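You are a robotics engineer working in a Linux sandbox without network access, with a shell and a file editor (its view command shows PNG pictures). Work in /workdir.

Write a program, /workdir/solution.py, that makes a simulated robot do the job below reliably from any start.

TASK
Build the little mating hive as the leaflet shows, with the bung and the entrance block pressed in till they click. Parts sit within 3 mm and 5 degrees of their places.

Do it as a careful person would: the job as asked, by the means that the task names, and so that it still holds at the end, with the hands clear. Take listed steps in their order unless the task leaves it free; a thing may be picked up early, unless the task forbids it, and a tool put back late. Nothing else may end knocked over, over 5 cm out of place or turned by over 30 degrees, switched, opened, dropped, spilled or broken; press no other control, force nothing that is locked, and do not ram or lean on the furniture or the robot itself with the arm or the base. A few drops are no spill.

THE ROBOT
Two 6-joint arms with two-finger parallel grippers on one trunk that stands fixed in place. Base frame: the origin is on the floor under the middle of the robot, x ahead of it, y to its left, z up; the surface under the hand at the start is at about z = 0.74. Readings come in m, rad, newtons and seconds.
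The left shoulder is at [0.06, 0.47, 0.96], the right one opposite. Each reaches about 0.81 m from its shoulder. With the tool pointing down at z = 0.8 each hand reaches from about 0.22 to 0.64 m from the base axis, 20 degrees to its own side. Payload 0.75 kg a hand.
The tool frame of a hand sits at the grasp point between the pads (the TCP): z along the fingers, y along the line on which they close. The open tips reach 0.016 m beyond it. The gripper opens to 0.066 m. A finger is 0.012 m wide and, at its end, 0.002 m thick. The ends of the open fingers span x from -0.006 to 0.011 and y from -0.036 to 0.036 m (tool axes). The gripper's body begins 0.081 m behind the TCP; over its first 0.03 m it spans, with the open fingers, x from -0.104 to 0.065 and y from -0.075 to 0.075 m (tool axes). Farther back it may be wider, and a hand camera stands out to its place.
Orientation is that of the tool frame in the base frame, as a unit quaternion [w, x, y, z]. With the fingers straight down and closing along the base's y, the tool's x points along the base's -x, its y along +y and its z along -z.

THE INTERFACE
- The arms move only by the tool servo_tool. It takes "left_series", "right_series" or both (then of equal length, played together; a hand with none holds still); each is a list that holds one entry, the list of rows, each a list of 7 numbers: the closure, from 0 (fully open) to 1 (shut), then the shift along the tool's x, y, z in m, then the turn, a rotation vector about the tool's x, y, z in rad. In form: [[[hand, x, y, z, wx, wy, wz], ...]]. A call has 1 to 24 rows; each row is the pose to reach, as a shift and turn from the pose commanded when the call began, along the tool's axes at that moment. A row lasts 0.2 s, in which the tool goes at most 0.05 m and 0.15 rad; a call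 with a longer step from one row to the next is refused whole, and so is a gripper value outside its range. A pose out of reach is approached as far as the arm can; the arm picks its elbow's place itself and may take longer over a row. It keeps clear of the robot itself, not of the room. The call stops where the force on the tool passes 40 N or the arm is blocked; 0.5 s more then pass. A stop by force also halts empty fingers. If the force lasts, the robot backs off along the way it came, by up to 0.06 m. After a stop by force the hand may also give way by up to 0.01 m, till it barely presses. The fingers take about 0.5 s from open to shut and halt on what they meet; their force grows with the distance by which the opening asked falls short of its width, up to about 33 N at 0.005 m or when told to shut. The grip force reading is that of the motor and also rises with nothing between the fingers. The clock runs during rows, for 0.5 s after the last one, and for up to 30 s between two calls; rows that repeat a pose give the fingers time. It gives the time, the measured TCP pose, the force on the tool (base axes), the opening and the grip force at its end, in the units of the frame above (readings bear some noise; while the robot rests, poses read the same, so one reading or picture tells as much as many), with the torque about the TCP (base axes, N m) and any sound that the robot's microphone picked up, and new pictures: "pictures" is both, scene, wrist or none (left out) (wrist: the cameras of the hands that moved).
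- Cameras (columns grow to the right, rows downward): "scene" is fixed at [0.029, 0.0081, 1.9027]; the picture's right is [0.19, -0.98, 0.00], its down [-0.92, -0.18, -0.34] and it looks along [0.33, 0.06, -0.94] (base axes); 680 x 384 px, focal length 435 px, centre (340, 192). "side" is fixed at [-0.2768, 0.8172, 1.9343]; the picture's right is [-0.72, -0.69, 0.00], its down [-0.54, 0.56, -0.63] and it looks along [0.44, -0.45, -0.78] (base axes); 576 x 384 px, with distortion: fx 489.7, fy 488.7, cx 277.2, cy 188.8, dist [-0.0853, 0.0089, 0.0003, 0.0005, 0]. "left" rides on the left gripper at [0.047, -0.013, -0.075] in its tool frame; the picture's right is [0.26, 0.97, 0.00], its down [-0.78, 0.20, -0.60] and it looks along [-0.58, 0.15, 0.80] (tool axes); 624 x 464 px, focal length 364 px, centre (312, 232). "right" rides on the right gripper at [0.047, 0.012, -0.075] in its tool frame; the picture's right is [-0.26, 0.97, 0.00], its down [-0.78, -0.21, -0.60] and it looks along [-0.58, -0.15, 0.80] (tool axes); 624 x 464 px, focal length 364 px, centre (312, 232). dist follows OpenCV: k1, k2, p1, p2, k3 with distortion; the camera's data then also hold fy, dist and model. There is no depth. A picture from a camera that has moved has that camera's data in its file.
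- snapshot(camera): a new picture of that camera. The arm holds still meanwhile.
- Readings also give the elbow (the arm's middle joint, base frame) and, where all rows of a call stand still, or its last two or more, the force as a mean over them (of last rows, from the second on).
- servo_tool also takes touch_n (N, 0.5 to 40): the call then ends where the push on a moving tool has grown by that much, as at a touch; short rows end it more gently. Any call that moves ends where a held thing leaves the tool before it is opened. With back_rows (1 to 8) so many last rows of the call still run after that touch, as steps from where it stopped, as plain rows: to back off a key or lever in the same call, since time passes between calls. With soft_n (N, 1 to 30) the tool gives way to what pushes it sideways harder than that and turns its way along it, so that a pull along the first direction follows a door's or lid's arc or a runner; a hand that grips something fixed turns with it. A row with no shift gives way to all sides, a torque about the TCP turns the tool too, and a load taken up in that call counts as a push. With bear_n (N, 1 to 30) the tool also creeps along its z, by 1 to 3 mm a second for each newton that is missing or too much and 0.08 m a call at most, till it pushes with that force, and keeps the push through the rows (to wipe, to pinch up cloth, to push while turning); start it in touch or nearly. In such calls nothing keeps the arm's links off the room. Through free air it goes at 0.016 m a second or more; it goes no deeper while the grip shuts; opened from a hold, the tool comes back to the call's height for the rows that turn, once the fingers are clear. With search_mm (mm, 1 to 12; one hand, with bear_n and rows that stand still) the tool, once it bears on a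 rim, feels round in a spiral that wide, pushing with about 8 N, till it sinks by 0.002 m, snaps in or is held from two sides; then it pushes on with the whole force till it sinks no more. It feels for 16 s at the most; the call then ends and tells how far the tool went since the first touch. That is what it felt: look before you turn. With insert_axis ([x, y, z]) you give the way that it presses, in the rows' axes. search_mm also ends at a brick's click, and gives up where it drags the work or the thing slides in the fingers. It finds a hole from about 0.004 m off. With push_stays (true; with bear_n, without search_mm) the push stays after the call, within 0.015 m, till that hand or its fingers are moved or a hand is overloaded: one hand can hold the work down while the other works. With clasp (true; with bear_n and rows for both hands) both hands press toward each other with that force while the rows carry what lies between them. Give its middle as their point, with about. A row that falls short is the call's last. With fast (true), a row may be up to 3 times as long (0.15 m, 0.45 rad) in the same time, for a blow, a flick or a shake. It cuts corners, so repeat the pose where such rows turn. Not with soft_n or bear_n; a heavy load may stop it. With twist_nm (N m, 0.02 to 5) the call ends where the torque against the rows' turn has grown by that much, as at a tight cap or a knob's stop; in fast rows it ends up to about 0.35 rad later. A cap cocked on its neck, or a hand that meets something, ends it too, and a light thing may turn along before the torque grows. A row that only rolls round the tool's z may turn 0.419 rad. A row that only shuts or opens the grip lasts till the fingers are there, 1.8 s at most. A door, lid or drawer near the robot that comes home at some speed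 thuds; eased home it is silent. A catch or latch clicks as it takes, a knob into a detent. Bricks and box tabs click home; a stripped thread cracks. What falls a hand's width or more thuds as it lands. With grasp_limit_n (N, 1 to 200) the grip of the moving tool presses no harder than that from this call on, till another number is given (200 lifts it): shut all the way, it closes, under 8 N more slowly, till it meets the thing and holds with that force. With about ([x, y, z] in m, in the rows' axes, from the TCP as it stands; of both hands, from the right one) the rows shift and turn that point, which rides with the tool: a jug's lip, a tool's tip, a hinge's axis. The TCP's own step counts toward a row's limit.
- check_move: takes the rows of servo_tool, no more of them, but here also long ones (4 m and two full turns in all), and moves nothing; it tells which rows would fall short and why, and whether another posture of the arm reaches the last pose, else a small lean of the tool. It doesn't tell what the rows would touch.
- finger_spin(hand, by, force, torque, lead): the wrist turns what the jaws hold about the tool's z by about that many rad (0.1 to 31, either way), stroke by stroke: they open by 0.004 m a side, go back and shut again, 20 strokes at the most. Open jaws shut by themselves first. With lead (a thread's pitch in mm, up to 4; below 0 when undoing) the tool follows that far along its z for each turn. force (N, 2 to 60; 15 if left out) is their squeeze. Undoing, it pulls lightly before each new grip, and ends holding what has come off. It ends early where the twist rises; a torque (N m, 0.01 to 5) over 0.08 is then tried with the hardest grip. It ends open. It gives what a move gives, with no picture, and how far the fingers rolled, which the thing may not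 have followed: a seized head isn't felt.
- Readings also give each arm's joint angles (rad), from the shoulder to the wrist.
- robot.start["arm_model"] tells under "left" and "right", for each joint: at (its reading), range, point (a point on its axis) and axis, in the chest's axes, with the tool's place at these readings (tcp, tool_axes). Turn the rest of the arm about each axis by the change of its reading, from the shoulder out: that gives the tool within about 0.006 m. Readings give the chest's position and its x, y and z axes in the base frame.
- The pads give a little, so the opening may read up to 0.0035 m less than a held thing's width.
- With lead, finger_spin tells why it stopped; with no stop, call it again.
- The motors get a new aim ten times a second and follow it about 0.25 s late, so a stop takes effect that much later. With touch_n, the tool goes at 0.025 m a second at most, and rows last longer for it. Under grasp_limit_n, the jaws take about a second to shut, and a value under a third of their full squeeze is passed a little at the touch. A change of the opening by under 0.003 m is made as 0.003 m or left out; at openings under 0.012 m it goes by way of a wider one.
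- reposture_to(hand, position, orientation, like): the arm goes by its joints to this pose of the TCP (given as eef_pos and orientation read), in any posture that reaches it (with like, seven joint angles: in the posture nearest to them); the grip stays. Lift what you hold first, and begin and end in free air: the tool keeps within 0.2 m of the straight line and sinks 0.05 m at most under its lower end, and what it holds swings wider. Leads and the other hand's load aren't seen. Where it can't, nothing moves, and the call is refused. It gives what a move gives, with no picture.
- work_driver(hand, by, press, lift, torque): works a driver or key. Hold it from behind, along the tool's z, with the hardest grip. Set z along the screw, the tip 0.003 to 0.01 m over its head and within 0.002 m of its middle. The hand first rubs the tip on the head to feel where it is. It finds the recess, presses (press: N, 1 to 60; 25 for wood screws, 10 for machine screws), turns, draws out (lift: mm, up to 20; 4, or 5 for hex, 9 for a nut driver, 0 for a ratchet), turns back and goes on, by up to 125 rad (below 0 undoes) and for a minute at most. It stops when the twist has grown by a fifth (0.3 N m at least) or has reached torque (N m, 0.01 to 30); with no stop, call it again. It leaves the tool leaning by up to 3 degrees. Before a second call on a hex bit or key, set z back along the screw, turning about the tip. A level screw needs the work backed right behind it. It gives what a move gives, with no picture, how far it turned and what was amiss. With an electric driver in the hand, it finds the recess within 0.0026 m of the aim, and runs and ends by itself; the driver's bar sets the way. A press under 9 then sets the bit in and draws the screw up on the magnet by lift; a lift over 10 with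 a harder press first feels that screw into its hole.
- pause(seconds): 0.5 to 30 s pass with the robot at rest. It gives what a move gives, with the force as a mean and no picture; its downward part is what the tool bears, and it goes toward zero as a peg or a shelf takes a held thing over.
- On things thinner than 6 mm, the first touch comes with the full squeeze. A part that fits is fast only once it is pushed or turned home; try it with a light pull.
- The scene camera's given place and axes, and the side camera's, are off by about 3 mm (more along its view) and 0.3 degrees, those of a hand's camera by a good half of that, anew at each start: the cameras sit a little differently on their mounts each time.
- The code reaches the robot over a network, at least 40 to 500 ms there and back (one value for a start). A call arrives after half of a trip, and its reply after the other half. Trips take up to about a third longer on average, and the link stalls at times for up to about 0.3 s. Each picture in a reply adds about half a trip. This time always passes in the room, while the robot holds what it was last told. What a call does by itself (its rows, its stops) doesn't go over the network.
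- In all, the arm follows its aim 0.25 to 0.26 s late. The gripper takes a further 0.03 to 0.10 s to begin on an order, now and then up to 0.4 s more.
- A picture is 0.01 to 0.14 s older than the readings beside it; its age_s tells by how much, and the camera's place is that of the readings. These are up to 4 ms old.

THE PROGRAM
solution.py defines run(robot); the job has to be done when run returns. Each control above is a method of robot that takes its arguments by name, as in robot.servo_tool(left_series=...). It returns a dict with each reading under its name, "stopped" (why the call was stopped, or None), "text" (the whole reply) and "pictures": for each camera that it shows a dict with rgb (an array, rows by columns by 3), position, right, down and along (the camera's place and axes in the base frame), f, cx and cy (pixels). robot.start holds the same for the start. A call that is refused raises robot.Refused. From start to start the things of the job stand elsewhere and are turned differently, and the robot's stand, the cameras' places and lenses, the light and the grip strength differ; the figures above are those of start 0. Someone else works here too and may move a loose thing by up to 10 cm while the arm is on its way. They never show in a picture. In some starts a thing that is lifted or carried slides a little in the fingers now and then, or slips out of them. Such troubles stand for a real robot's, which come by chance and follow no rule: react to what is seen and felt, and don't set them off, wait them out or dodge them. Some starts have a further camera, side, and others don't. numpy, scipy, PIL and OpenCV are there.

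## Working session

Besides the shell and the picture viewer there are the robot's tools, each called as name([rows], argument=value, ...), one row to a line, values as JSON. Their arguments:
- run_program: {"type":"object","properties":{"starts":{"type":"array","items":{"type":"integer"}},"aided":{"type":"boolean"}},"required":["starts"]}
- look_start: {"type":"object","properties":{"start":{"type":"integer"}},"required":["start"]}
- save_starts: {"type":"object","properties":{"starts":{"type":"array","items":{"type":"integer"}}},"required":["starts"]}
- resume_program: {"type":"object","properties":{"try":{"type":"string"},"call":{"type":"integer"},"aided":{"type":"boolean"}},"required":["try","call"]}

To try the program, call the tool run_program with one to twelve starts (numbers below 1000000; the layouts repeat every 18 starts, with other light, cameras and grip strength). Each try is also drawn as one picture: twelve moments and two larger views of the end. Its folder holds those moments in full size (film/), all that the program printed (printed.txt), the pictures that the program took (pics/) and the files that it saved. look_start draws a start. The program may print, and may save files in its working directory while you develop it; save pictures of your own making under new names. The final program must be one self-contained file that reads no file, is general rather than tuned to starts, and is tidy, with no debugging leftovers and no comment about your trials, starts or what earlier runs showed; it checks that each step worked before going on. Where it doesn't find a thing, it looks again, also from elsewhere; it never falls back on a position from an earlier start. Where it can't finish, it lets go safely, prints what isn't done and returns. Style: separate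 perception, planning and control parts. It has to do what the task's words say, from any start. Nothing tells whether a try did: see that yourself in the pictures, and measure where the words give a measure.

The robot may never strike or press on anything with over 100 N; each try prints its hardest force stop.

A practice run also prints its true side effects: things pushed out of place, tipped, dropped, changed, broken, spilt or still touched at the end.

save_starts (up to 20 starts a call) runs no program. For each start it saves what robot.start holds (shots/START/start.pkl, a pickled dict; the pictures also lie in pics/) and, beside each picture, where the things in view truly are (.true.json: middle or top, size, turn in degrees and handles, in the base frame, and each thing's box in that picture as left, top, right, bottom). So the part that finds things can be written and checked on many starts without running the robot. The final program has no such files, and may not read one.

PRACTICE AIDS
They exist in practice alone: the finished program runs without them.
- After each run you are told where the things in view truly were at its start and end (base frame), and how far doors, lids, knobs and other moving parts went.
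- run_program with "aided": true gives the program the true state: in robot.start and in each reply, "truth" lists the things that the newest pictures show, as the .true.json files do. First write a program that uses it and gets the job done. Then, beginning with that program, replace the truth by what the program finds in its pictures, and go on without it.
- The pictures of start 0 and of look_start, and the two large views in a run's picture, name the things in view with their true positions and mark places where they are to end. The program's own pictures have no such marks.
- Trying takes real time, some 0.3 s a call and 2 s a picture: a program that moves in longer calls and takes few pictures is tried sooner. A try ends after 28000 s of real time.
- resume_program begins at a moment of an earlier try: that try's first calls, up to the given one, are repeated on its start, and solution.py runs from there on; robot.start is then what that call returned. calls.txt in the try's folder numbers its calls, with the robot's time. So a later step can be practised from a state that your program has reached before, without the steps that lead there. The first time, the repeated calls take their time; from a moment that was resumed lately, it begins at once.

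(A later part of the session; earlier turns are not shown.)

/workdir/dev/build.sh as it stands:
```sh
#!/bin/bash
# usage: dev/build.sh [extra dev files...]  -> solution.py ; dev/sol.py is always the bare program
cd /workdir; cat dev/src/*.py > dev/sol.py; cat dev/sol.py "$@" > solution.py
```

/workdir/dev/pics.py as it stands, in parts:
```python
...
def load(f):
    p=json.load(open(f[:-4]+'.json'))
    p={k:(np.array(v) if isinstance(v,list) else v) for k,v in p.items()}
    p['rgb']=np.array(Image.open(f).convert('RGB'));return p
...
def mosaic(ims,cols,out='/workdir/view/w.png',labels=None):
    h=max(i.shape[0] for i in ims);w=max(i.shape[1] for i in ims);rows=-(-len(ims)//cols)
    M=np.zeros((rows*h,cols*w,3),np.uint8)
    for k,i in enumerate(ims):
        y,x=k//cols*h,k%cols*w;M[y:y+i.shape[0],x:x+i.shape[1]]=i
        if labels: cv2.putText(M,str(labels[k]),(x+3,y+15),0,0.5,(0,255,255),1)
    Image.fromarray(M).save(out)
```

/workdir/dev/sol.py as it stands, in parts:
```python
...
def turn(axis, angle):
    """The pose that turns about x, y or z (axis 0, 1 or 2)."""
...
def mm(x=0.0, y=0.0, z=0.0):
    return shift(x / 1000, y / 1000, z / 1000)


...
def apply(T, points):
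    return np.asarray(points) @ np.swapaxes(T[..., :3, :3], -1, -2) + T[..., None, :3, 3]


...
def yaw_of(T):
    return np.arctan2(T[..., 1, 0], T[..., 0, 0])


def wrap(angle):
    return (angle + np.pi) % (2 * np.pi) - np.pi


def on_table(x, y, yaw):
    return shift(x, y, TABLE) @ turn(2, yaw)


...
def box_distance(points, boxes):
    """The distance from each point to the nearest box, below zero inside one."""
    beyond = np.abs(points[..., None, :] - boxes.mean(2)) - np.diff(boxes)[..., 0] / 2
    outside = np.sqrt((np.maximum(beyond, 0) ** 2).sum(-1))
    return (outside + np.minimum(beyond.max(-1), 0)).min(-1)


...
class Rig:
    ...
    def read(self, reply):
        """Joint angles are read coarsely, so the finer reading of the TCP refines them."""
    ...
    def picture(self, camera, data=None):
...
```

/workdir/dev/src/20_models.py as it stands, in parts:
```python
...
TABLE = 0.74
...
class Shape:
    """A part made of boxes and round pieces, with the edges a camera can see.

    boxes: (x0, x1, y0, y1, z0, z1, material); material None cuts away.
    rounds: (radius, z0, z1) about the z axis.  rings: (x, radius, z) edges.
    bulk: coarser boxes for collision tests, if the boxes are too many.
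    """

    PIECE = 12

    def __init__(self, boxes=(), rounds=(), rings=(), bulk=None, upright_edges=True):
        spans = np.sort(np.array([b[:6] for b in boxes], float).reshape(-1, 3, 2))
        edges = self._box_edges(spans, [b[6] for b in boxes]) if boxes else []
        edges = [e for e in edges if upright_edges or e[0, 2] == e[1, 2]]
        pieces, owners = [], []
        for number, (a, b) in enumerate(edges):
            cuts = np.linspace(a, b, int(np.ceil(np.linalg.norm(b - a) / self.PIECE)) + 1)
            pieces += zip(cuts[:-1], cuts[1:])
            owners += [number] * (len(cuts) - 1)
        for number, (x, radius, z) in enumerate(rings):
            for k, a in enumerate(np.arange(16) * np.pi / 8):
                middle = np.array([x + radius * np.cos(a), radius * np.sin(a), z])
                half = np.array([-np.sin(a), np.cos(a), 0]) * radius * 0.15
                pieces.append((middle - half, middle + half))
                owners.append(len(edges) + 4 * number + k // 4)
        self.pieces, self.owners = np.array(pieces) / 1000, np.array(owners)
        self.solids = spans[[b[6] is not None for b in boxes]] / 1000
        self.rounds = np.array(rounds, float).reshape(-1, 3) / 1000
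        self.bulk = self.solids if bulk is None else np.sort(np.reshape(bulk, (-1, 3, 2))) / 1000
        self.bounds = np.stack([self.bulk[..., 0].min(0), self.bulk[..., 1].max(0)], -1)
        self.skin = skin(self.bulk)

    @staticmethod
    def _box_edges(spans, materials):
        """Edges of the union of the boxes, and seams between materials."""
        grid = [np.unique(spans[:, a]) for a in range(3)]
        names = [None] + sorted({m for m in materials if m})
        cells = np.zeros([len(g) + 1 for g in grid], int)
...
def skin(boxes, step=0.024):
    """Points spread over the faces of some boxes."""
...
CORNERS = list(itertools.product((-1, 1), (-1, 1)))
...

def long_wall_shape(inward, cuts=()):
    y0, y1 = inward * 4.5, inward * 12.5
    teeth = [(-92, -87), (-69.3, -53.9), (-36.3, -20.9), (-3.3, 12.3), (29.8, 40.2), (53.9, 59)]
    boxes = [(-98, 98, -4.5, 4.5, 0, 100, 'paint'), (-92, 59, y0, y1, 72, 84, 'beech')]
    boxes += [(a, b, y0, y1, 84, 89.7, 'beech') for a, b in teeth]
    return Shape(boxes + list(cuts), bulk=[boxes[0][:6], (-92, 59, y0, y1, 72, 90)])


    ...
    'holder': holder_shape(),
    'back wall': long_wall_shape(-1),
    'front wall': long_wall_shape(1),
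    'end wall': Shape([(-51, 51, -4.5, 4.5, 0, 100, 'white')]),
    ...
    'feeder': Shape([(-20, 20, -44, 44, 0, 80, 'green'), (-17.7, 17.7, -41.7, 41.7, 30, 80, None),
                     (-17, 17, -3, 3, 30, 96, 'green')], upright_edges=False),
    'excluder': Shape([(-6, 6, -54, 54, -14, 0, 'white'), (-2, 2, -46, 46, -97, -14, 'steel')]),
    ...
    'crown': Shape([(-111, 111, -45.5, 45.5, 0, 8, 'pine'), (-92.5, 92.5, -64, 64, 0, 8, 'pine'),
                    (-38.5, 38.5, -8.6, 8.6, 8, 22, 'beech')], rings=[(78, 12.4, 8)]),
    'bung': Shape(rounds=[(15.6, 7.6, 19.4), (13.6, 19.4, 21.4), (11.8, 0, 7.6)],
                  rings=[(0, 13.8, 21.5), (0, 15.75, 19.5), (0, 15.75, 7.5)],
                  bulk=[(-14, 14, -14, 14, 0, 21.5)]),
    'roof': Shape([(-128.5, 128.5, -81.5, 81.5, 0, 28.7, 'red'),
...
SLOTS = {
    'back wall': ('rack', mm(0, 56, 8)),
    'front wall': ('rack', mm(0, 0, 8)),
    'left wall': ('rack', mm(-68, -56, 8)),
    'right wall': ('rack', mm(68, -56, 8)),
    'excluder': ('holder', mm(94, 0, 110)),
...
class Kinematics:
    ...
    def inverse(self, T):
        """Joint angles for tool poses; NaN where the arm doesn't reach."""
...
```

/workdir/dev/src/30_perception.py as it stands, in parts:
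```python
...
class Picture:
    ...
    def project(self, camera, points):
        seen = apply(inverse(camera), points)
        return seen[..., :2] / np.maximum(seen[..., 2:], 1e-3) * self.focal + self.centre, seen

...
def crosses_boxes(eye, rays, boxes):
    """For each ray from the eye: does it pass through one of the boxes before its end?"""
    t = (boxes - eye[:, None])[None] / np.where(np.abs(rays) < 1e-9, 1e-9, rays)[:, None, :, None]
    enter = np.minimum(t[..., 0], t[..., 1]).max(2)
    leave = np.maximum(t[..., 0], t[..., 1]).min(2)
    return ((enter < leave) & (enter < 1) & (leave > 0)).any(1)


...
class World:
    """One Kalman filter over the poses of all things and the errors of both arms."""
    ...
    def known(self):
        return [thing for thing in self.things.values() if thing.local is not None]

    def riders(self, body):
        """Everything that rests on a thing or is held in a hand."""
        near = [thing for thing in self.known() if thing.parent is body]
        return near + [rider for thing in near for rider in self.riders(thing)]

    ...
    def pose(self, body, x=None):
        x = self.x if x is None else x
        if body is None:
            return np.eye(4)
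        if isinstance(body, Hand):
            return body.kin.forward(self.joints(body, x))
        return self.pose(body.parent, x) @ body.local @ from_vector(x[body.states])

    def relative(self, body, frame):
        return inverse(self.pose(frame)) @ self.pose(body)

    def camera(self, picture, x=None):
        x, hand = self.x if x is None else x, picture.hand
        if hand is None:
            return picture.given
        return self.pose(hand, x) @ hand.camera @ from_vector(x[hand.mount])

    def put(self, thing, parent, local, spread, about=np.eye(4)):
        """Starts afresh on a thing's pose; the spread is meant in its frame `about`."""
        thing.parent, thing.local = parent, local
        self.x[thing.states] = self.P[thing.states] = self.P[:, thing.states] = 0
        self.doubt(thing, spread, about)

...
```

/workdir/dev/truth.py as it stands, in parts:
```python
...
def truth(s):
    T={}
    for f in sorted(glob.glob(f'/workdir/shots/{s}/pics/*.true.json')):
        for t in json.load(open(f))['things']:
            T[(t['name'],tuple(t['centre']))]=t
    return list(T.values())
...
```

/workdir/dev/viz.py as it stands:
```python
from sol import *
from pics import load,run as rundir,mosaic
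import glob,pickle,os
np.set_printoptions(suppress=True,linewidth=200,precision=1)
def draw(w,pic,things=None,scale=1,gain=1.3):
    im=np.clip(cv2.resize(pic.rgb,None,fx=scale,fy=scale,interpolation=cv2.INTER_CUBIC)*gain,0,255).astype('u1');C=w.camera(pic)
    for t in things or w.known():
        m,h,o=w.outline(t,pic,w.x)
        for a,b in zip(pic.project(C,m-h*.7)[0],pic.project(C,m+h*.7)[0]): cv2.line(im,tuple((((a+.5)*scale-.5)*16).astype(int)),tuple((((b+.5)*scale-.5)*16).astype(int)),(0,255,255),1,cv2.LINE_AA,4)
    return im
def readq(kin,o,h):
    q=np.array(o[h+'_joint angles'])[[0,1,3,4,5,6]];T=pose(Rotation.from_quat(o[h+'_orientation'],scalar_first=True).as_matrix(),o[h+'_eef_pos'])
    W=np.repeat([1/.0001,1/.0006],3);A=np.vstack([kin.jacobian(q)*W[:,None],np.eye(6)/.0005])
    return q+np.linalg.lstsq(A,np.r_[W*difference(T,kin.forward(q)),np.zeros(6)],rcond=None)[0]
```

```bash
cd /workdir && ls runs/010_start0 runs/010_start0/pics && cat dev/pics.py dev/truth.py && cat runs/010_start0/pics/*scene.json && ls shots | head -30; ls shots/0 shots/0/pics
```

```text
runs/010_start0:
calls.txt
film
film.png
pics
printed.txt
solution.py

runs/010_start0/pics:
000_left.json
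000_left.png
000_right.json
000_right.png
000_scene.json
000_scene.png
000_side.json
000_side.png
007_scene.json
007_scene.png
import json,glob,numpy as np,cv2,os
from PIL import Image
def load(f):
    p=json.load(open(f[:-4]+'.json'))
    p={k:(np.array(v) if isinstance(v,list) else v) for k,v in p.items()}
    p['rgb']=np.array(Image.open(f).convert('RGB'));return p
def run(n,s=None): return glob.glob(f'/workdir/runs/{n:03d}_' + ('*' if s is None else f'start{s}'))[0]
def mosaic(ims,cols,out='/workdir/view/w.png',labels=None):
    h=max(i.shape[0] for i in ims);w=max(i.shape[1] for i in ims);rows=-(-len(ims)//cols)
    M=np.zeros((rows*h,cols*w,3),np.uint8)
    for k,i in enumerate(ims):
        y,x=k//cols*h,k%cols*w;M[y:y+i.shape[0],x:x+i.shape[1]]=i
        if labels: cv2.putText(M,str(labels[k]),(x+3,y+15),0,0.5,(0,255,255),1)
    Image.fromarray(M).save(out)
import json,glob
def truth(s):
    T={}
    for f in sorted(glob.glob(f'/workdir/shots/{s}/pics/*.true.json')):
        for t in json.load(open(f))['things']:
            T[(t['name'],tuple(t['centre']))]=t
    return list(T.values())
if __name__=='__main__':
    import sys
    for s in range(18):
        print('---',s)
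        for t in sorted(truth(s),key=lambda t:t['name']):
            print('  %-22s'%t['name'],t['centre'],t['size'],t['yaw'],t['tilt'],t['foot_top_z'],{k:v for k,v in t.items() if k not in('name','centre','size','yaw','tilt','foot_top_z','box')} or '')
{"position": [0.029, 0.0081, 1.9027], "right": [0.1876, -0.9822, 0.0], "down": [-0.924, -0.1765, -0.3391], "along": [0.3331, 0.0636, -0.9407], "f": 435.2, "cx": 340.0, "cy": 192.0, "age_s": 0.122}{"position": [0.029, 0.0081, 1.9027], "right": [0.1876, -0.9822, 0.0], "down": [-0.924, -0.1765, -0.3391], "along": [0.3331, 0.0636, -0.9407], "f": 435.2, "cx": 340.0, "cy": 192.0, "age_s": 0.115}0
1
10
11
12
13
14
15
16
17
2
22
25
3
4
40
43
5
6
7
8
9
shots/0:
pics
start.pkl

shots/0/pics:
000_left.json
000_left.png
000_left.true.json
000_right.json
000_right.png
000_right.true.json
000_scene.json
000_scene.png
000_scene.true.json
000_side.json
000_side.png
000_side.true.json
```

```bash
cd /workdir/dev && cat > /tmp/v.py <<'E'
import sys;sys.path.insert(0,'/workdir/dev')
from viz import *
ims=[load(sorted(glob.glob(rundir(10,s)+'/pics/*scene.png'))[-1])['rgb'] for s in range(9)]
mosaic(ims,3)
print([i.shape for i in ims])
E
python /tmp/v.py; python -c "
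from truth import *
for t in truth(0):print(t)" | cut -c1-220
```

```text
[(384, 680, 3), (384, 680, 3), (384, 680, 3), (384, 680, 3), (384, 680, 3), (384, 680, 3), (384, 680, 3), (384, 680, 3), (384, 680, 3)]
{'name': 'hive floor', 'centre': [0.555, 0.15, 0.81], 'size': [0.25, 0.186, 0.14], 'yaw': -141.0, 'tilt': 0, 'foot_top_z': [0.74, 0.88], 'box': [191, 117, 249, 192]}
{'name': 'blue back wall', 'centre': [0.607, 0.489, 0.798], 'size': [0.196, 0.017, 0.1], 'yaw': -89.0, 'tilt': 0, 'foot_top_z': [0.748, 0.848], 'box': [104, 178, 165, 238]}
{'name': 'white end wall', 'centre': [0.497, 0.554, 0.798], 'size': [0.102, 0.009, 0.1], 'yaw': -89.0, 'tilt': 0, 'foot_top_z': [0.748, 0.848], 'box': [122, 223, 160, 266]}
{'name': 'white end wall', 'centre': [0.501, 0.418, 0.798], 'size': [0.102, 0.009, 0.1], 'yaw': -89.0, 'tilt': 0, 'foot_top_z': [0.748, 0.848], 'box': [162, 195, 195, 236]}
{'name': 'yellow front wall', 'centre': [0.559, 0.488, 0.798], 'size': [0.196, 0.1, 0.017], 'yaw': -89.0, 'tilt': 90, 'foot_top_z': [0.748, 0.848], 'box': [116, 189, 177, 245]}
{'name': 'green feeder', 'centre': [0.326, 0.023, 0.788], 'size': [0.04, 0.088, 0.096], 'yaw': 17.0, 'tilt': 0, 'foot_top_z': [0.74, 0.836], 'box': [303, 157, 327, 196]}
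{'name': 'white queen excluder', 'centre': [0.35, -0.269, 0.801], 'size': [0.012, 0.108, 0.097], 'yaw': -86.0, 'tilt': 0, 'foot_top_z': [0.753, 0.85], 'box': [354, 104, 384, 138]}
{'name': 'small comb frame', 'centre': [0.336, -0.081, 0.805], 'size': [0.016, 0.108, 0.09], 'yaw': -86.0, 'tilt': 0, 'foot_top_z': [0.76, 0.85], 'box': [321, 133, 352, 169]}
{'name': 'small comb frame', 'centre': [0.339, -0.128, 0.805], 'size': [0.016, 0.108, 0.09], 'yaw': -86.0, 'tilt': 0, 'foot_top_z': [0.76, 0.85], 'box': [330, 125, 360, 161]}
{'name': 'small comb frame', 'centre': [0.343, -0.175, 0.805], 'size': [0.016, 0.108, 0.09], 'yaw': -86.0, 'tilt': 0, 'foot_top_z': [0.76, 0.85], 'box': [337, 117, 369, 153]}
{'name': 'small comb frame', 'centre': [0.346, -0.222, 0.805], 'size': [0.016, 0.108, 0.09], 'yaw': -86.0, 'tilt': 0, 'foot_top_z': [0.76, 0.85], 'box': [346, 110, 377, 145]}
{'name': 'crown board', 'centre': [0.376, 0.511, 0.751], 'size': [0.222, 0.128, 0.022], 'yaw': 82.0, 'tilt': 0, 'foot_top_z': [0.74, 0.762], 'box': [142, 239, 228, 309]}
{'name': 'red hive roof', 'centre': [0.628, -0.236, 0.763], 'size': [0.257, 0.163, 0.046], 'yaw': -98.0, 'tilt': 0, 'foot_top_z': [0.74, 0.786], 'box': [275, 73, 340, 129]}
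{'name': 'red entrance block', 'centre': [0.299, 0.298, 0.748], 'size': [0.048, 0.016, 0.025], 'yaw': -77.0, 'tilt': 90, 'foot_top_z': [0.74, 0.756], 'box': [252, 233, 265, 251]}
{'name': 'feed hole bung', 'centre': [0.347, 0.189, 0.751], 'size': [0.032, 0.031, 0.022], 'yaw': -40.0, 'tilt': 0, 'foot_top_z': [0.74, 0.761]}
{'name': 'comb holder', 'centre': [0.343, -0.175, 0.788], 'size': [0.236, 0.116, 0.096], 'yaw': -86.0, 'tilt': 0, 'foot_top_z': [0.74, 0.836], 'box': [316, 103, 387, 178]}
```

View /workdir/view/w.png

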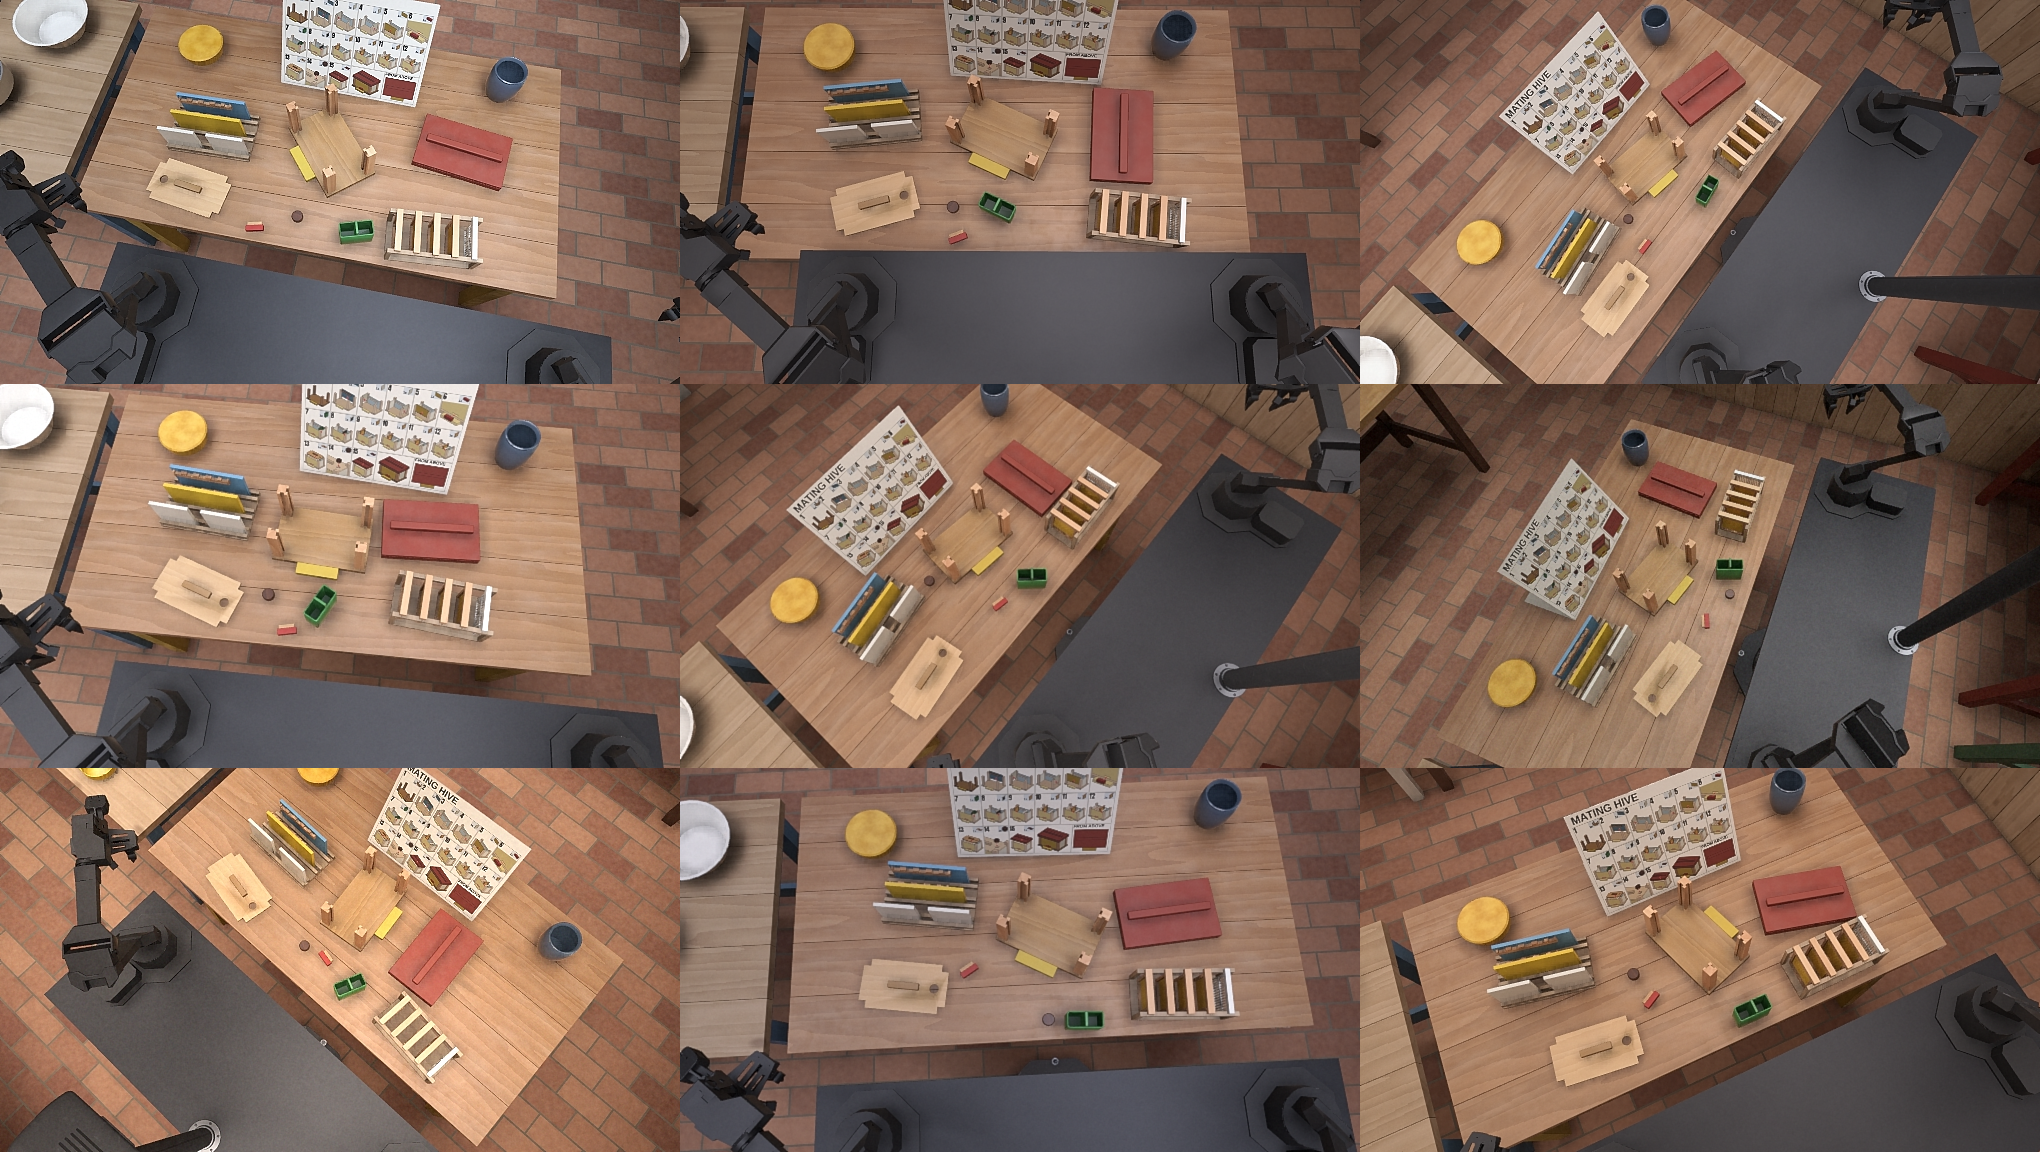

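```bash
cd /workdir/dev && cat > lay.py <<'E'
from viz import *
from truth import truth
def true_poses(T):
    """truth list -> dict name: pose (own frames)"""
    o={}
    g=lambda n:[t for t in T if t['name']==n]
    P=lambda t:on_table(t['centre'][0],t['centre'][1],np.radians(t['yaw']))
    for t in g('hive floor'):o['floor']=P(t)@mm(0,15)
    for t in g('comb holder'):o['holder']=P(t)
    for t in g('green feeder'):o['feeder']=P(t)
    for t in g('crown board'):o['crown']=P(t)
    for t in g('red hive roof'):o['roof']=P(t)
    for t in g('feed hole bung'):o['bung']=P(t)
    for t in g('red entrance block'):o['block']=P(t)@mm(0,3.5)
    for t in g('yellow front wall'):o['rack']=P(t)@mm(0,-4)
    return o
def scenes():
    for s in range(9): yield f'p{s}',load(sorted(glob.glob(rundir(10,s)+'/pics/*scene.png'))[-1]),true_poses(truth(s))
    for s in list(range(18))+[22,25,40,43]: yield f's{s}',load(f'/workdir/shots/{s}/pics/000_scene.png'),true_poses(truth(s%18))
E
cat > /tmp/c.py <<'E'
import sys;sys.path.insert(0,'/workdir/dev')
from lay import *
np.set_printoptions(precision=2)
pts={'floor pine':('floor',(0,0,15)),'board':('floor',(0,-93,14)),'post':('floor',(110,62,140)),'crown':('crown',(-30,38,8)),'handle':('crown',(0,0,22)),'hole':('crown',(78,0,4)),'roof':('roof',(0,45,29)),'block':('block',(0,-8,16)),'plug':('block',(0,5,12)),'bung':('bung',(0,0,21)),'tab':('feeder',(0,0,96)),'in':('feeder',(0,22,80)),'blue':('rack',(0,56,108)),'yellow':('rack',(0,0,108)),'white':('rack',(68,-56,108)),'frame':('holder',(0,0,110)),'excl':('holder',(94,0,110)),'rail':('holder',(23,52,96))}
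R={k:[] for k in pts}
for n,d,T in scenes():
    if n[0]!='p':continue
    p=Picture(d);im=np.log(p.rgb.astype('f4')+10)
    g=np.stack(np.meshgrid(np.linspace(.3,.7,60),np.linspace(-.35,.65,100),[.74]),-1).reshape(-1,3)
    u=p.project(p.given,g)[0].astype(int);ok=((u>=0)&(u<p.size)).all(1);med=np.median(im[u[ok,1],u[ok,0]],0);print(n,np.exp(med)-10)
    w=World()
    for k,(t,x) in pts.items():
        u=p.project(p.given,apply(T[t],np.array([x])/1e3))[0][0]
        c=cv2.getRectSubPix(im,(1,1),tuple(map(float,u)))[0,0]-med
        R[k].append([c.mean(),c[0]-c[1],c[1]-c[2]])
for k,v in R.items():print('%-10s'%k,np.median(v,0),np.percentile(v,12,0),np.percentile(v,88,0))
E
python /tmp/c.py
```

```text
p0 [187. 154. 125.]
p1 [152. 114.  92.]
p2 [177. 141. 112.]
p3 [184. 147. 118.]
p4 [167. 128.  98.]
p5 [162. 129. 101.]
p6 [218. 164. 121.]
p7 [153. 122. 105.]
p8 [169. 128.  98.]
floor pine [ 0.07 -0.    0.07] [ 0.04 -0.01  0.06] [0.09 0.01 0.08]
board      [ 0.15 -0.09  0.41] [ 0.12 -0.11  0.41] [ 0.17 -0.08  0.43]
post       [ 0.36 -0.04 -0.02] [ 0.3  -0.1  -0.05] [ 0.39 -0.03 -0.01]
crown      [ 0.26 -0.05 -0.01] [ 0.21 -0.08 -0.01] [ 0.29 -0.04  0.02]
handle     [ 0.04 -0.01  0.03] [-0.06 -0.02  0.03] [ 0.07 -0.    0.07]
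hole       [-0.24  0.   -0.05] [-0.29 -0.02 -0.07] [-0.21  0.03  0.02]
roof       [-0.23  0.35 -0.13] [-0.26  0.33 -0.14] [-0.19  0.4  -0.12]
block      [-0.2   0.45 -0.15] [-0.29  0.36 -0.18] [-0.12  0.52 -0.06]
plug       [ 0.03  0.01 -0.01] [-0.08 -0.01 -0.03] [0.21 0.18 0.02]
bung       [-0.33  0.05 -0.14] [-0.41 -0.04 -0.18] [-0.12  0.05 -0.12]
tab        [-0.23 -0.56  0.1 ] [-1.04 -0.91  0.05] [-0.03 -0.5   0.59]
in         [-1.17 -0.79  0.31] [-1.65 -0.86 -0.07] [-0.52 -0.4   0.41]
blue       [ 0.07 -0.3  -0.26] [-0.66 -0.41 -0.34] [ 0.25 -0.16 -0.19]
yellow     [ 0.08 -0.06  0.46] [-0.62 -0.09  0.28] [0.18 0.01 1.13]
white      [-0.03 -0.15 -0.13] [-0.12 -0.18 -0.19] [ 0.49 -0.12 -0.1 ]
frame      [ 0.39 -0.07 -0.04] [ 0.35 -0.15 -0.08] [ 0.41 -0.03 -0.02]
excl       [ 0.59 -0.21 -0.2 ] [ 0.41 -0.23 -0.22] [ 0.62 -0.18 -0.15]
rail       [ 0.18 -0.06 -0.06] [-0.15 -0.13 -0.09] [ 0.26 -0.01  0.  ]
```

```bash
cd /workdir/dev && python - <<'E'
import re
p='src/20_models.py';s=open(p).read()
s=s.replace('''    bulk: coarser boxes for collision tests, if the boxes are too many.
    """
''','''    bulk: coarser boxes for collision tests, if the boxes are too many.
    spots: (x, y, z, material) colours seen from above, besides the boxes' tops.
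    """
''')
s=s.replace("bulk=None, upright_edges=True):","bulk=None, spots=(), upright_edges=True):")
s=s.replace('''        self.skin = skin(self.bulk)
''','''        self.skin = skin(self.bulk)
        spots = list(spots)
        for (xs, ys, zs), box in zip(spans, boxes):
            across = [np.linspace(*s, 2 * int(np.ptp(s) ** 0.5 / 4 + 1) + 1)[1::2] for s in (xs, ys)]
            spots += [(x, y, zs[1], box[6]) for x, y in itertools.product(*across) if box[6]]
        self.spots, self.materials = np.array([s[:3] for s in spots]) / 1000, [s[3] for s in spots]
''')
s=s.replace("def long_wall_shape(inward, cuts=()):","def long_wall_shape(inward, paint, cuts=()):").replace("0, 100, 'paint')","0, 100, paint)")
s=s.replace("long_wall_shape(-1)","long_wall_shape(-1, 'blue')").replace("long_wall_shape(1)","long_wall_shape(1, 'yellow')")
s=s.replace("rings=[(78, 12.4, 8)]),","\n                   rings=[(78, 12.4, 8)], spots=[(78, 0, 8, 'shade')]),").replace("'beech')], \n","'beech')],\n")
s=s.replace("bulk=[(-14, 14, -14, 14, 0, 21.5)]),","bulk=[(-14, 14, -14, 14, 0, 21.5)],\n                  spots=[(6 * i, 6 * j, 21.5, 'brown') for i, j in CORNERS]),")
open(p,'w').write(s)
E
cat > src/35_survey.py <<'E'
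# Each material's brightness, redness and yellowness against the table's, on a log scale.
COLOUR_AXES = np.array([(1 / 3, 1 / 3, 1 / 3), (3, -3, 0), (0, 3, -3)], 'f4').T
COLOURS = {'pine': (0.17, -0.08, 0.1), 'beech': (0.33, -0.15, -0.08), 'yellow': (0.15, -0.25, 1.3),
           'red': (-0.22, 1.15, -0.4), 'green': (-0.7, -2.0, 0.7), 'blue': (0.1, -1.1, -0.85),
           'white': (0.45, -0.55, -0.5), 'brown': (-0.35, 0.12, -0.42), 'shade': (-0.25, 0, -0.12),
           'grey': (0.15, -0.2, -0.2)}


class Template:
    """What shows of a thing and its riders from above: spots of colour and level edges."""

    def __init__(self, world, thing):
        group = [(thing.shape, np.eye(4))]
        group += [(rider.shape, world.relative(rider, thing)) for rider in world.riders(thing)]

        def shows(points):
            clear = np.ones(len(points), bool)
            for shape, at in group:
                eye = np.array([0, 0, 50.0])
                clear &= ~crosses_boxes(eye, apply(inverse(at), points) - eye, shape.solids + [5e-4, -5e-4])
            return clear

        spots = np.concatenate([apply(at, shape.spots) for shape, at in group])
        materials = np.concatenate([shape.materials for shape, _ in group])
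        keep = shows(spots) & np.isin(materials, list(COLOURS))
        self.spots, self.materials = spots[keep], materials[keep]
        kinds, index, counts = np.unique(self.materials, return_inverse=True, return_counts=True)
        self.weights = 1 / counts[index] / len(kinds)

        ends = np.concatenate([apply(at, shape.pieces) for shape, at in group])
        middles, along = ends.mean(1), ends[:, 1] - ends[:, 0]
        on_top = np.abs(middles[:, 2:] - self.spots[:, 2]).min(1) < 0.003
        lengths = np.cumsum(np.hypot(*along.T[:2]) * on_top * shows(middles))
        chosen = np.searchsorted(lengths, (np.arange(48) + 0.5) / 48 * lengths[-1])
        self.edges, self.headings = middles[chosen], np.arctan2(*along[chosen].T[1::-1])
        self.radius = np.hypot(*self.edges.T[:2]).max()


class Survey:
    """A picture laid out over the table's plan, to find things wherever they lie."""

    CELL, BORDER = 0.003, 56
    ZONE = np.array([(0.2, 0.74), (-0.46, 0.68)])

    def __init__(self, picture, camera):
        self.picture, self.camera = picture, camera
        self.xs, self.ys = (np.arange(low / self.CELL - self.BORDER, high / self.CELL + self.BORDER) * self.CELL
                            for low, high in self.ZONE)
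        self.inner = (slice(self.BORDER, -self.BORDER),) * 2
        self.image = np.log(picture.rgb.astype('f4') + 10) @ COLOUR_AXES
        coarser = self.CELL * picture.focal / (camera[2, 3] - TABLE)
        if coarser > 1.5:
            self.image = cv2.GaussianBlur(self.image, (0, 0), 0.4 * coarser)
        self.maps = {}
        colours, seen = self._layer(0.0)
        middle = (slice(self.BORDER + 40, -self.BORDER - 10), slice(self.BORDER + 30, -self.BORDER - 20))
        if seen[middle].any():
            self.image -= np.median(colours[middle][seen[middle]], axis=0)

    def _layer(self, height):
        grid = np.stack(np.broadcast_arrays(self.xs[:, None], self.ys, TABLE + height), -1)
        pixels = self.picture.project(self.camera, grid)[0].astype('f4')
        seen = ((pixels > 1) & (pixels < self.picture.size - 2)).all(-1)
        return cv2.remap(self.image, np.clip(pixels, -9, 9999), None, cv2.INTER_LINEAR), seen

    def _map(self, height, material=None):
        """How like a material each cell is; with none, its edge's doubled heading as a complex number."""
        key = round(height / 0.004), material
        if key not in self.maps:
            colours, seen = self._layer(0.004 * key[0])
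            if material:
                colour = np.array(COLOURS[material], 'f4')
                values = np.exp(-((colours - colour) ** 2).sum(-1) / (0.45 * colour @ colour + 0.02))
            else:
                gx, gy = (cv2.Sobel(colours, -1, *order, scale=1 / 4) for order in ((0, 1), (1, 0)))
                values = ((gy - 1j * gx) ** 2).sum(-1) / ((gx ** 2 + gy ** 2).sum(-1) + 0.025)
            self.maps[key] = values * seen
        return self.maps[key]

    def find(self, template, allowed):
        """The best score and pose for a template, its origin where `allowed(points)` says it may be."""
        rows, columns = len(self.xs) - 2 * self.BORDER, len(self.ys) - 2 * self.BORDER
        places = np.stack(np.broadcast_arrays(self.xs[:, None], self.ys, TABLE), -1)[self.inner]
        barred = np.where(allowed(places), 0, -9).astype('f4')
        spots = [self._map(z, m) * np.float32(0.5 * w)
                 for z, m, w in zip(template.spots[:, 2], template.materials, template.weights)]
        edges = [self._map(z) for z in template.edges[:, 2]]
        best = (-np.inf, None)
        for yaw in np.linspace(-np.pi, np.pi, int(np.clip(template.radius / 0.0011, 36, 120)), endpoint=False):
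            cells = [np.round(apply(turn(2, yaw), points)[:, :2] / self.CELL).astype(int) + self.BORDER
                     for points in (template.spots, template.edges)]
            score = barred.copy()
            for values, (i, j) in zip(spots, cells[0]):
                score += values[i:i + rows, j:j + columns]
            a, b = np.nonzero(score > max(0.6 * score.max(), best[0] - 0.5))
            score = score[a, b]
            for values, (i, j), heading in zip(edges, cells[1], template.headings):
                score += 0.5 / len(edges) * (values[a + i, b + j] * np.exp(-2j * (heading + yaw))).real
            if len(score) and score.max() > best[0]:
                best = score.max(), on_table(*places[a, b][score.argmax(), :2], yaw)
        return best


E
./build.sh; cat > /tmp/d.py <<'E'
import sys,time;sys.path.insert(0,'/workdir/dev')
from lay import *
order=['roof','rack','holder','floor','crown','feeder','block','bung']
print(' '*4,*['%-19s'%k for k in order])
for n,d,T in scenes():
    if len(sys.argv)>1 and n[0] not in sys.argv[1]:continue
    t0=time.time();w=World();p=Picture(d);S=Survey(p,p.given);out=[]
    for k in order:
        t=w[k];w.put(t,None,np.eye(4),w.LYING)
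        for m,(par,at) in SLOTS.items():
            if par==k:w.put(w[m],t,at,w.LYING)
        others=[o for o in w.known() if o.parent is None and o is not t]
        def allowed(P):
            ok=np.ones(P.shape[:2],bool)
            for o in others: ok&=box_distance(apply(inverse(w.pose(o)),P),o.shape.bounds[None])>0.008
            return ok
        sc,at=S.find(Template(w,t),allowed);t.local=at
        dy=np.degrees(wrap(yaw_of(at)-yaw_of(T[k])))
        if k in('roof','feeder'):dy=(dy+90)%180-90
        if k=='bung':dy=0
        out.append('%.2f %4.0f %4.0f %4.0f'%(sc,*((at-T[k])[:2,3]*1e3),dy))
    print('%-4s'%n,*out,'%.1fs'%(time.time()-t0),sep='|')
E
python /tmp/d.py p
```

```text
     roof                rack                holder              floor               crown               feeder              block               bung               
p0  |0.85   -5   -5   -1|0.51   -4   -3   -1|0.59   -2   -3    1|0.58   -1   -1    0|0.59   -5    1    0|0.78   -6   -0    0|0.69   -3    0   -3|0.88   -3   -4    0|3.9s
p1  |0.83    0   -0    0|0.53    9    3    0|0.67    4    2   -1|0.57    7    1    1|0.64    8    5   -2|0.74    3    3    0|0.80    8    2   -1|0.83    3    2    0|2.7s
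p2  |0.84    2   -3   -1|0.54    2   -6   -1|0.63    1   -7    0|0.54    1   -8   -2|0.62    6   -6   -0|0.72    2   -9    2|0.74    6   -6    0|0.85    3   -8    0|3.0s
p3  |0.83  -10   -4   -2|0.54   -7    1   -1|0.74   -6   -6   -1|0.57   -6   -6    1|0.60   -7   -8   -0|0.75   -6   -5   -2|0.77   -5   -8   -2|0.88   -8   -9    0|3.0s
p4  |0.84    4    1    0|0.56   -2   12    2|0.66    7   -3    0|0.56    2    2    0|0.64    1   -2   -0|0.73    3   -1   -3|0.71    5   -0    1|0.84    0    0    0|2.8s
p5  |0.82    5    2    1|0.53    1   14    0|0.62    1    0    3|0.55    4   -0    0|0.56    2   -2    2|0.70   -6   36    1|0.70    3   -0    6|0.67    0    2    0|2.9s
p6  |0.85    4   -0    1|0.54    5    5    0|0.58    5    3    0|0.49    8    5    1|0.56    6    4   -1|0.76    5    1    4|0.71    7    6    2|0.86    6    4    0|3.0s
p7  |0.85   -3    6   -2|0.53   -8    6    2|0.68   -3    3   -1|0.56   -2    4    1|0.55   -3    6   -1|0.78   -6    7    3|0.81   -5    4   -2|0.62   -5    6    0|3.0s
p8  |0.83   -5    2   -1|0.51   -6   -1   -2|0.66   -6   -3    1|0.54   -7   -0   -2|0.63   -6   -1    1|0.72   -6   -1    0|0.74   -3   -3    0|0.86   -8   -1    0|2.7s
```

```bash
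cd /workdir/dev && python - <<'E'
p='src/20_models.py';s=open(p).read()
s=s.replace("upright_edges=False),","upright_edges=False,\n                    spots=[(15 * i, 39 * j, z, 'green') for i, j in CORNERS for z in (0, 80)]),")
s=s.replace("spots: (x, y, z, material) colours seen from above, besides the boxes' tops.","spots: (x, y, z, material) colours seen from above, besides those of the boxes' tops.")
open(p,'w').write(s)
p='src/35_survey.py';s=open(p).read()
s=s.replace('''        def shows(points):
            clear = np.ones(len(points), bool)
            for shape, at in group:
                eye = np.array([0, 0, 50.0])
''','''        def shows(points, covers):
            clear, eye = np.ones(len(points), bool), np.array([0, 0, 50.0])
            for shape, at in covers:
''').replace("shows(spots) &","shows(spots, group[1:]) &").replace("shows(middles)","shows(middles, group)")
open(p,'w').write(s)
E
./build.sh; python /tmp/d.py ps
```

```text
     roof                rack                holder              floor               crown               feeder              block               bung               
p0  |0.85   -5   -5   -1|0.51   -4   -3   -1|0.59   -2   -3   -2|0.58   -1   -1    0|0.58   -5    1    0|0.69   -6   -0    0|0.69   -3    0   -3|0.88   -3   -4    0|2.8s
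p1  |0.83    0   -0    0|0.53    9    3    0|0.61    1    2   -1|0.57    7    1    1|0.64    8    5   -2|0.77    6    3    0|0.80    8    2   -1|0.83    3    2    0|2.5s
p2  |0.84    2   -3   -1|0.54    2   -6   -1|0.64    1   -7    0|0.54    1   -8   -2|0.62    6   -6   -0|0.68    2   -6    2|0.74    6   -6    0|0.85    3   -8    0|3.0s
p3  |0.83  -10   -4   -2|0.54   -7    1   -1|0.69   -9   -6   -1|0.57   -6   -6    1|0.60   -7   -8   -0|0.68   -3   -8   -2|0.77   -5   -8   -2|0.88   -8   -9    0|2.9s
p4  |0.84    4    1    0|0.56   -2   12    2|0.64    7   -0    0|0.56    2    2    0|0.64    1   -2   -0|0.73    3   -1   -3|0.71    5   -0    1|0.84    0    0    0|2.9s
p5  |0.82    5    2    1|0.53    1   14    0|0.67    4    0    0|0.55    4   -0    0|0.56    2   -2    2|0.68    3   -0    1|0.70    3   -0    6|0.67    0    2    0|2.7s
p6  |0.85    4   -0    1|0.54    5    5    0|0.50    5    3  179|0.49    8    5    1|0.56    6    4   -1|0.66    5    4    4|0.71    7    6    2|0.86    6    4    0|2.7s
p7  |0.85   -3    6   -2|0.53   -8    6    2|0.64    0    3    2|0.56   -2    4    1|0.54   -3    6   -1|0.71   -3    4    3|0.81   -5    4   -2|0.62   -5    6    0|2.8s
p8  |0.83   -5    2   -1|0.51   -6   -1   -2|0.60   -3   -3  180|0.54   -7   -0   -2|0.63   -6   -1    1|0.65   -3   -4    0|0.74   -3   -3    0|0.86   -8   -1    0|2.8s
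s0  |0.60   -5   -2   -1|0.48   -4   12   -1|0.44   -2   -6  180|0.31   -1   -1    0|0.44  -89 -920  152|0.69   -6   -0    0|0.57   -3    0    7|0.78   -3   -4    0|2.7s
s1  |0.54    3   -0   -0|0.53    9    3    0|0.55    4    2   -1|0.45 -161   91  175|0.46  -58 -478  -15|0.30  201   45   35|0.69    8    2   -1|0.36  -75  260    0|2.6s
s2  |0.76    2   -3   -1|0.54    5   -6    2|0.61    1   -7    0|0.36    4   -8 -179|0.59    6   -6   -0|0.68    2   -6    2|0.73    6   -6    0|0.85    3   -8    0|2.8s
s3  |0.59   -7   11    1|0.55   -7   -2   -1|0.36   -9   -6   -1|0.36 -195    6 -179|0.39 -124  139  -21|0.29  141   13  -62|0.50  337 -488  -92|0.37 -149  153    0|2.6s
s4  |0.84    4    1    0|0.55   -2   12    2|0.62    7   -0    0|0.56    5   -1    0|0.64    1   -2   -0|0.74    3   -1   -3|0.71    5   -0    1|0.84    0    0    0|2.7s
s5  |0.81    5    2    1|0.53   -2  -10    0|0.66    4    0    0|0.56    4   -0    0|0.54   -1    1    2|0.70    3   -0    1|0.69    6   -0   -4|0.67    0    2    0|2.8s
s6  |0.74    4   -0    1|0.55    5    5    0|0.37  -19 -186  179|0.52    8    5    1|0.55    6    4   -1|0.52    5    1   -5|0.74    7    6    2|0.49 -162  142    0|2.8s
s7  |0.77   -3   12    1|0.53   -8    6    2|0.62   -3    3   -1|0.57   -2    4    1|0.50   -3    6   -1|0.71   -3    4    3|0.78   -5    4   -2|0.62   -5    6    0|3.5s
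s8  |0.75   -5    2   -1|0.51   -6   -1   -2|0.60   -6   -3   -2|0.55   -7   -0   -2|0.62   -6   -1    1|0.65   -3   -4    0|0.75   -3   -3    0|0.87   -8   -4    0|3.3s
s9  |0.82   -2   -4    0|0.57   -0   -6    1|0.53   -4   -2    0|0.50   -2   -5    0|0.58   -3   -7   -1|0.40   -4   -5   -5|0.65   -1   -3    2|0.77    0   -9    0|2.6s
s10 |0.71   -2   -5    1|0.53   -2   -3    1|0.45   -1   45 -179|0.35    0   -2    0|0.40   13  229  165|0.75    0   -3   -3|0.77   -1   -1    2|0.85   -2   -4    0|2.8s
s11 |0.44   -1    3    0|0.56   -7  -15    1|0.68   -1   -2   -1|0.43   -0   -1   -2|0.41  -63  -57 -177|0.59   -9    1    4|0.69   -4   -2    1|0.85   -3   -3    0|2.6s
s12 |0.46    2   15   -1|0.51    4   16   -1|0.41    6   10    0|0.39    7    6    1|0.56    4    3   -2|0.37   -2    2   12|0.62    4    5    8|0.69    4    7    0|3.1s
s13 |0.80    4    5   -1|0.55    9   14    1|0.46    4    2   -1|0.44    3    1   -1|0.54    6    4    0|0.72    4    2    1|0.78    8    2    1|0.65   10    2    0|3.1s
s14 |0.82   -1    3    0|0.59   -2   -1    1|0.54   -3   -4   -1|0.48   -1    0    1|0.55   -3   -3   -2|0.32  -10   -2   11|0.72   -0   -1    4|0.80   -3   -3    0|3.0s
s15 |0.68   -1    3    1|0.55    2    5    0|0.49    1    2 -180|0.39    3    4    0|0.39  -55  -22    3|0.70    0    2    2|0.78    3    3    1|0.84    1    6    0|2.5s
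s16 |0.57    8    0   -2|0.55   10    3    0|0.55    3   -2   -1|0.30   -8 -165  -23|0.40   39  -34   10|0.64    7    1   -2|0.71    8   -4   -2|0.76    5    2    0|3.3s
s17 |0.62   -7    7    1|0.53   -4  -15    0|0.70   -2   -1    1|0.39   -6   -0    1|0.37   57  -23    4|0.74   -5    1    0|0.75   -5    4   -1|0.86   -6    1    0|2.6s
s22 |0.85    7    4    0|0.54    1   -0    2|0.62    7   -0    0|0.59    5   -1    0|0.61    4   -2   -0|0.62    3   -4   -3|0.67    8   -0    1|0.85    3   -3    0|3.1s
s25 |0.68    0    3    1|0.52   -2    3    2|0.46  -12    3   -1|0.52    1    1    1|0.63    0    3   -1|0.63   -3    1    3|0.76   -2    4   -2|0.60   -5   -0    0|2.7s
s40 |0.84    4   -2    0|0.53    1   -0    2|0.55    4   -6    0|0.45    5   -1    0|0.59    1   -2   -0|0.26   48   47   74|0.45    5    9  -19|0.80    3   -3    0|2.7s
s43 |0.85    3   -3   -2|0.54    1   -3    2|0.60    3    0   -1|0.54    4   -2   -2|0.57    6   -3   -1|0.65    3   -2    3|0.73    4   -2   -2|0.70    7   -3    0|2.7s
```

```bash
cd /workdir/dev && cat > /tmp/e.py <<'E'
import sys,time;sys.path.insert(0,'/workdir/dev')
from lay import *
np.set_printoptions(precision=2)
ims=[]
for n,d,T in scenes():
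    if n not in('p6','p8','p0','p4'):continue
    w=World();p=Picture(d);S=Survey(p,p.given);t=w['holder'];w.put(t,None,T['holder'],w.LYING)
    for m,(par,at) in SLOTS.items():
        if par=='holder':w.put(w[m],t,at,w.LYING)
    tp=Template(w,t)
    c=S._layer(.11)[0];i,j=np.searchsorted(S.xs,T['holder'][0,3]),np.searchsorted(S.ys,T['holder'][1,3])
    cr=lambda a:cv2.resize(np.ascontiguousarray(a[i-30:i+30,j-50:j+50]),None,fx=4,fy=4,interpolation=0)
    ims+=[cr(np.clip(c*[150,100,100]+128,0,255).astype('u1'))]+[cr(np.repeat((S._map(.11,m)*255).astype('u1')[...,None],3,2)) for m in('white','beech')]
print(list(zip(tp.materials,(tp.spots*1e3).round().tolist()))[-20:])
mosaic(ims,3)
E
python /tmp/e.py | cut -c1-900
```

```text
[(np.str_('beech'), [51.0, 0.0, 110.0]), (np.str_('beech'), [51.0, 36.0, 110.0]), (np.str_('beech'), [-4.0, -36.0, 110.0]), (np.str_('beech'), [-4.0, 0.0, 110.0]), (np.str_('beech'), [-4.0, 36.0, 110.0]), (np.str_('beech'), [4.0, -36.0, 110.0]), (np.str_('beech'), [4.0, -0.0, 110.0]), (np.str_('beech'), [4.0, 36.0, 110.0]), (np.str_('beech'), [-51.0, -36.0, 110.0]), (np.str_('beech'), [-51.0, 0.0, 110.0]), (np.str_('beech'), [-51.0, 36.0, 110.0]), (np.str_('beech'), [-43.0, -36.0, 110.0]), (np.str_('beech'), [-43.0, -0.0, 110.0]), (np.str_('beech'), [-43.0, 36.0, 110.0]), (np.str_('beech'), [-98.0, -36.0, 110.0]), (np.str_('beech'), [-98.0, 0.0, 110.0]), (np.str_('beech'), [-98.0, 36.0, 110.0]), (np.str_('beech'), [-90.0, -36.0, 110.0]), (np.str_('beech'), [-90.0, 0.0, 110.0]), (np.str_('beech'), [-90.0, 36.0, 110.0])]
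```

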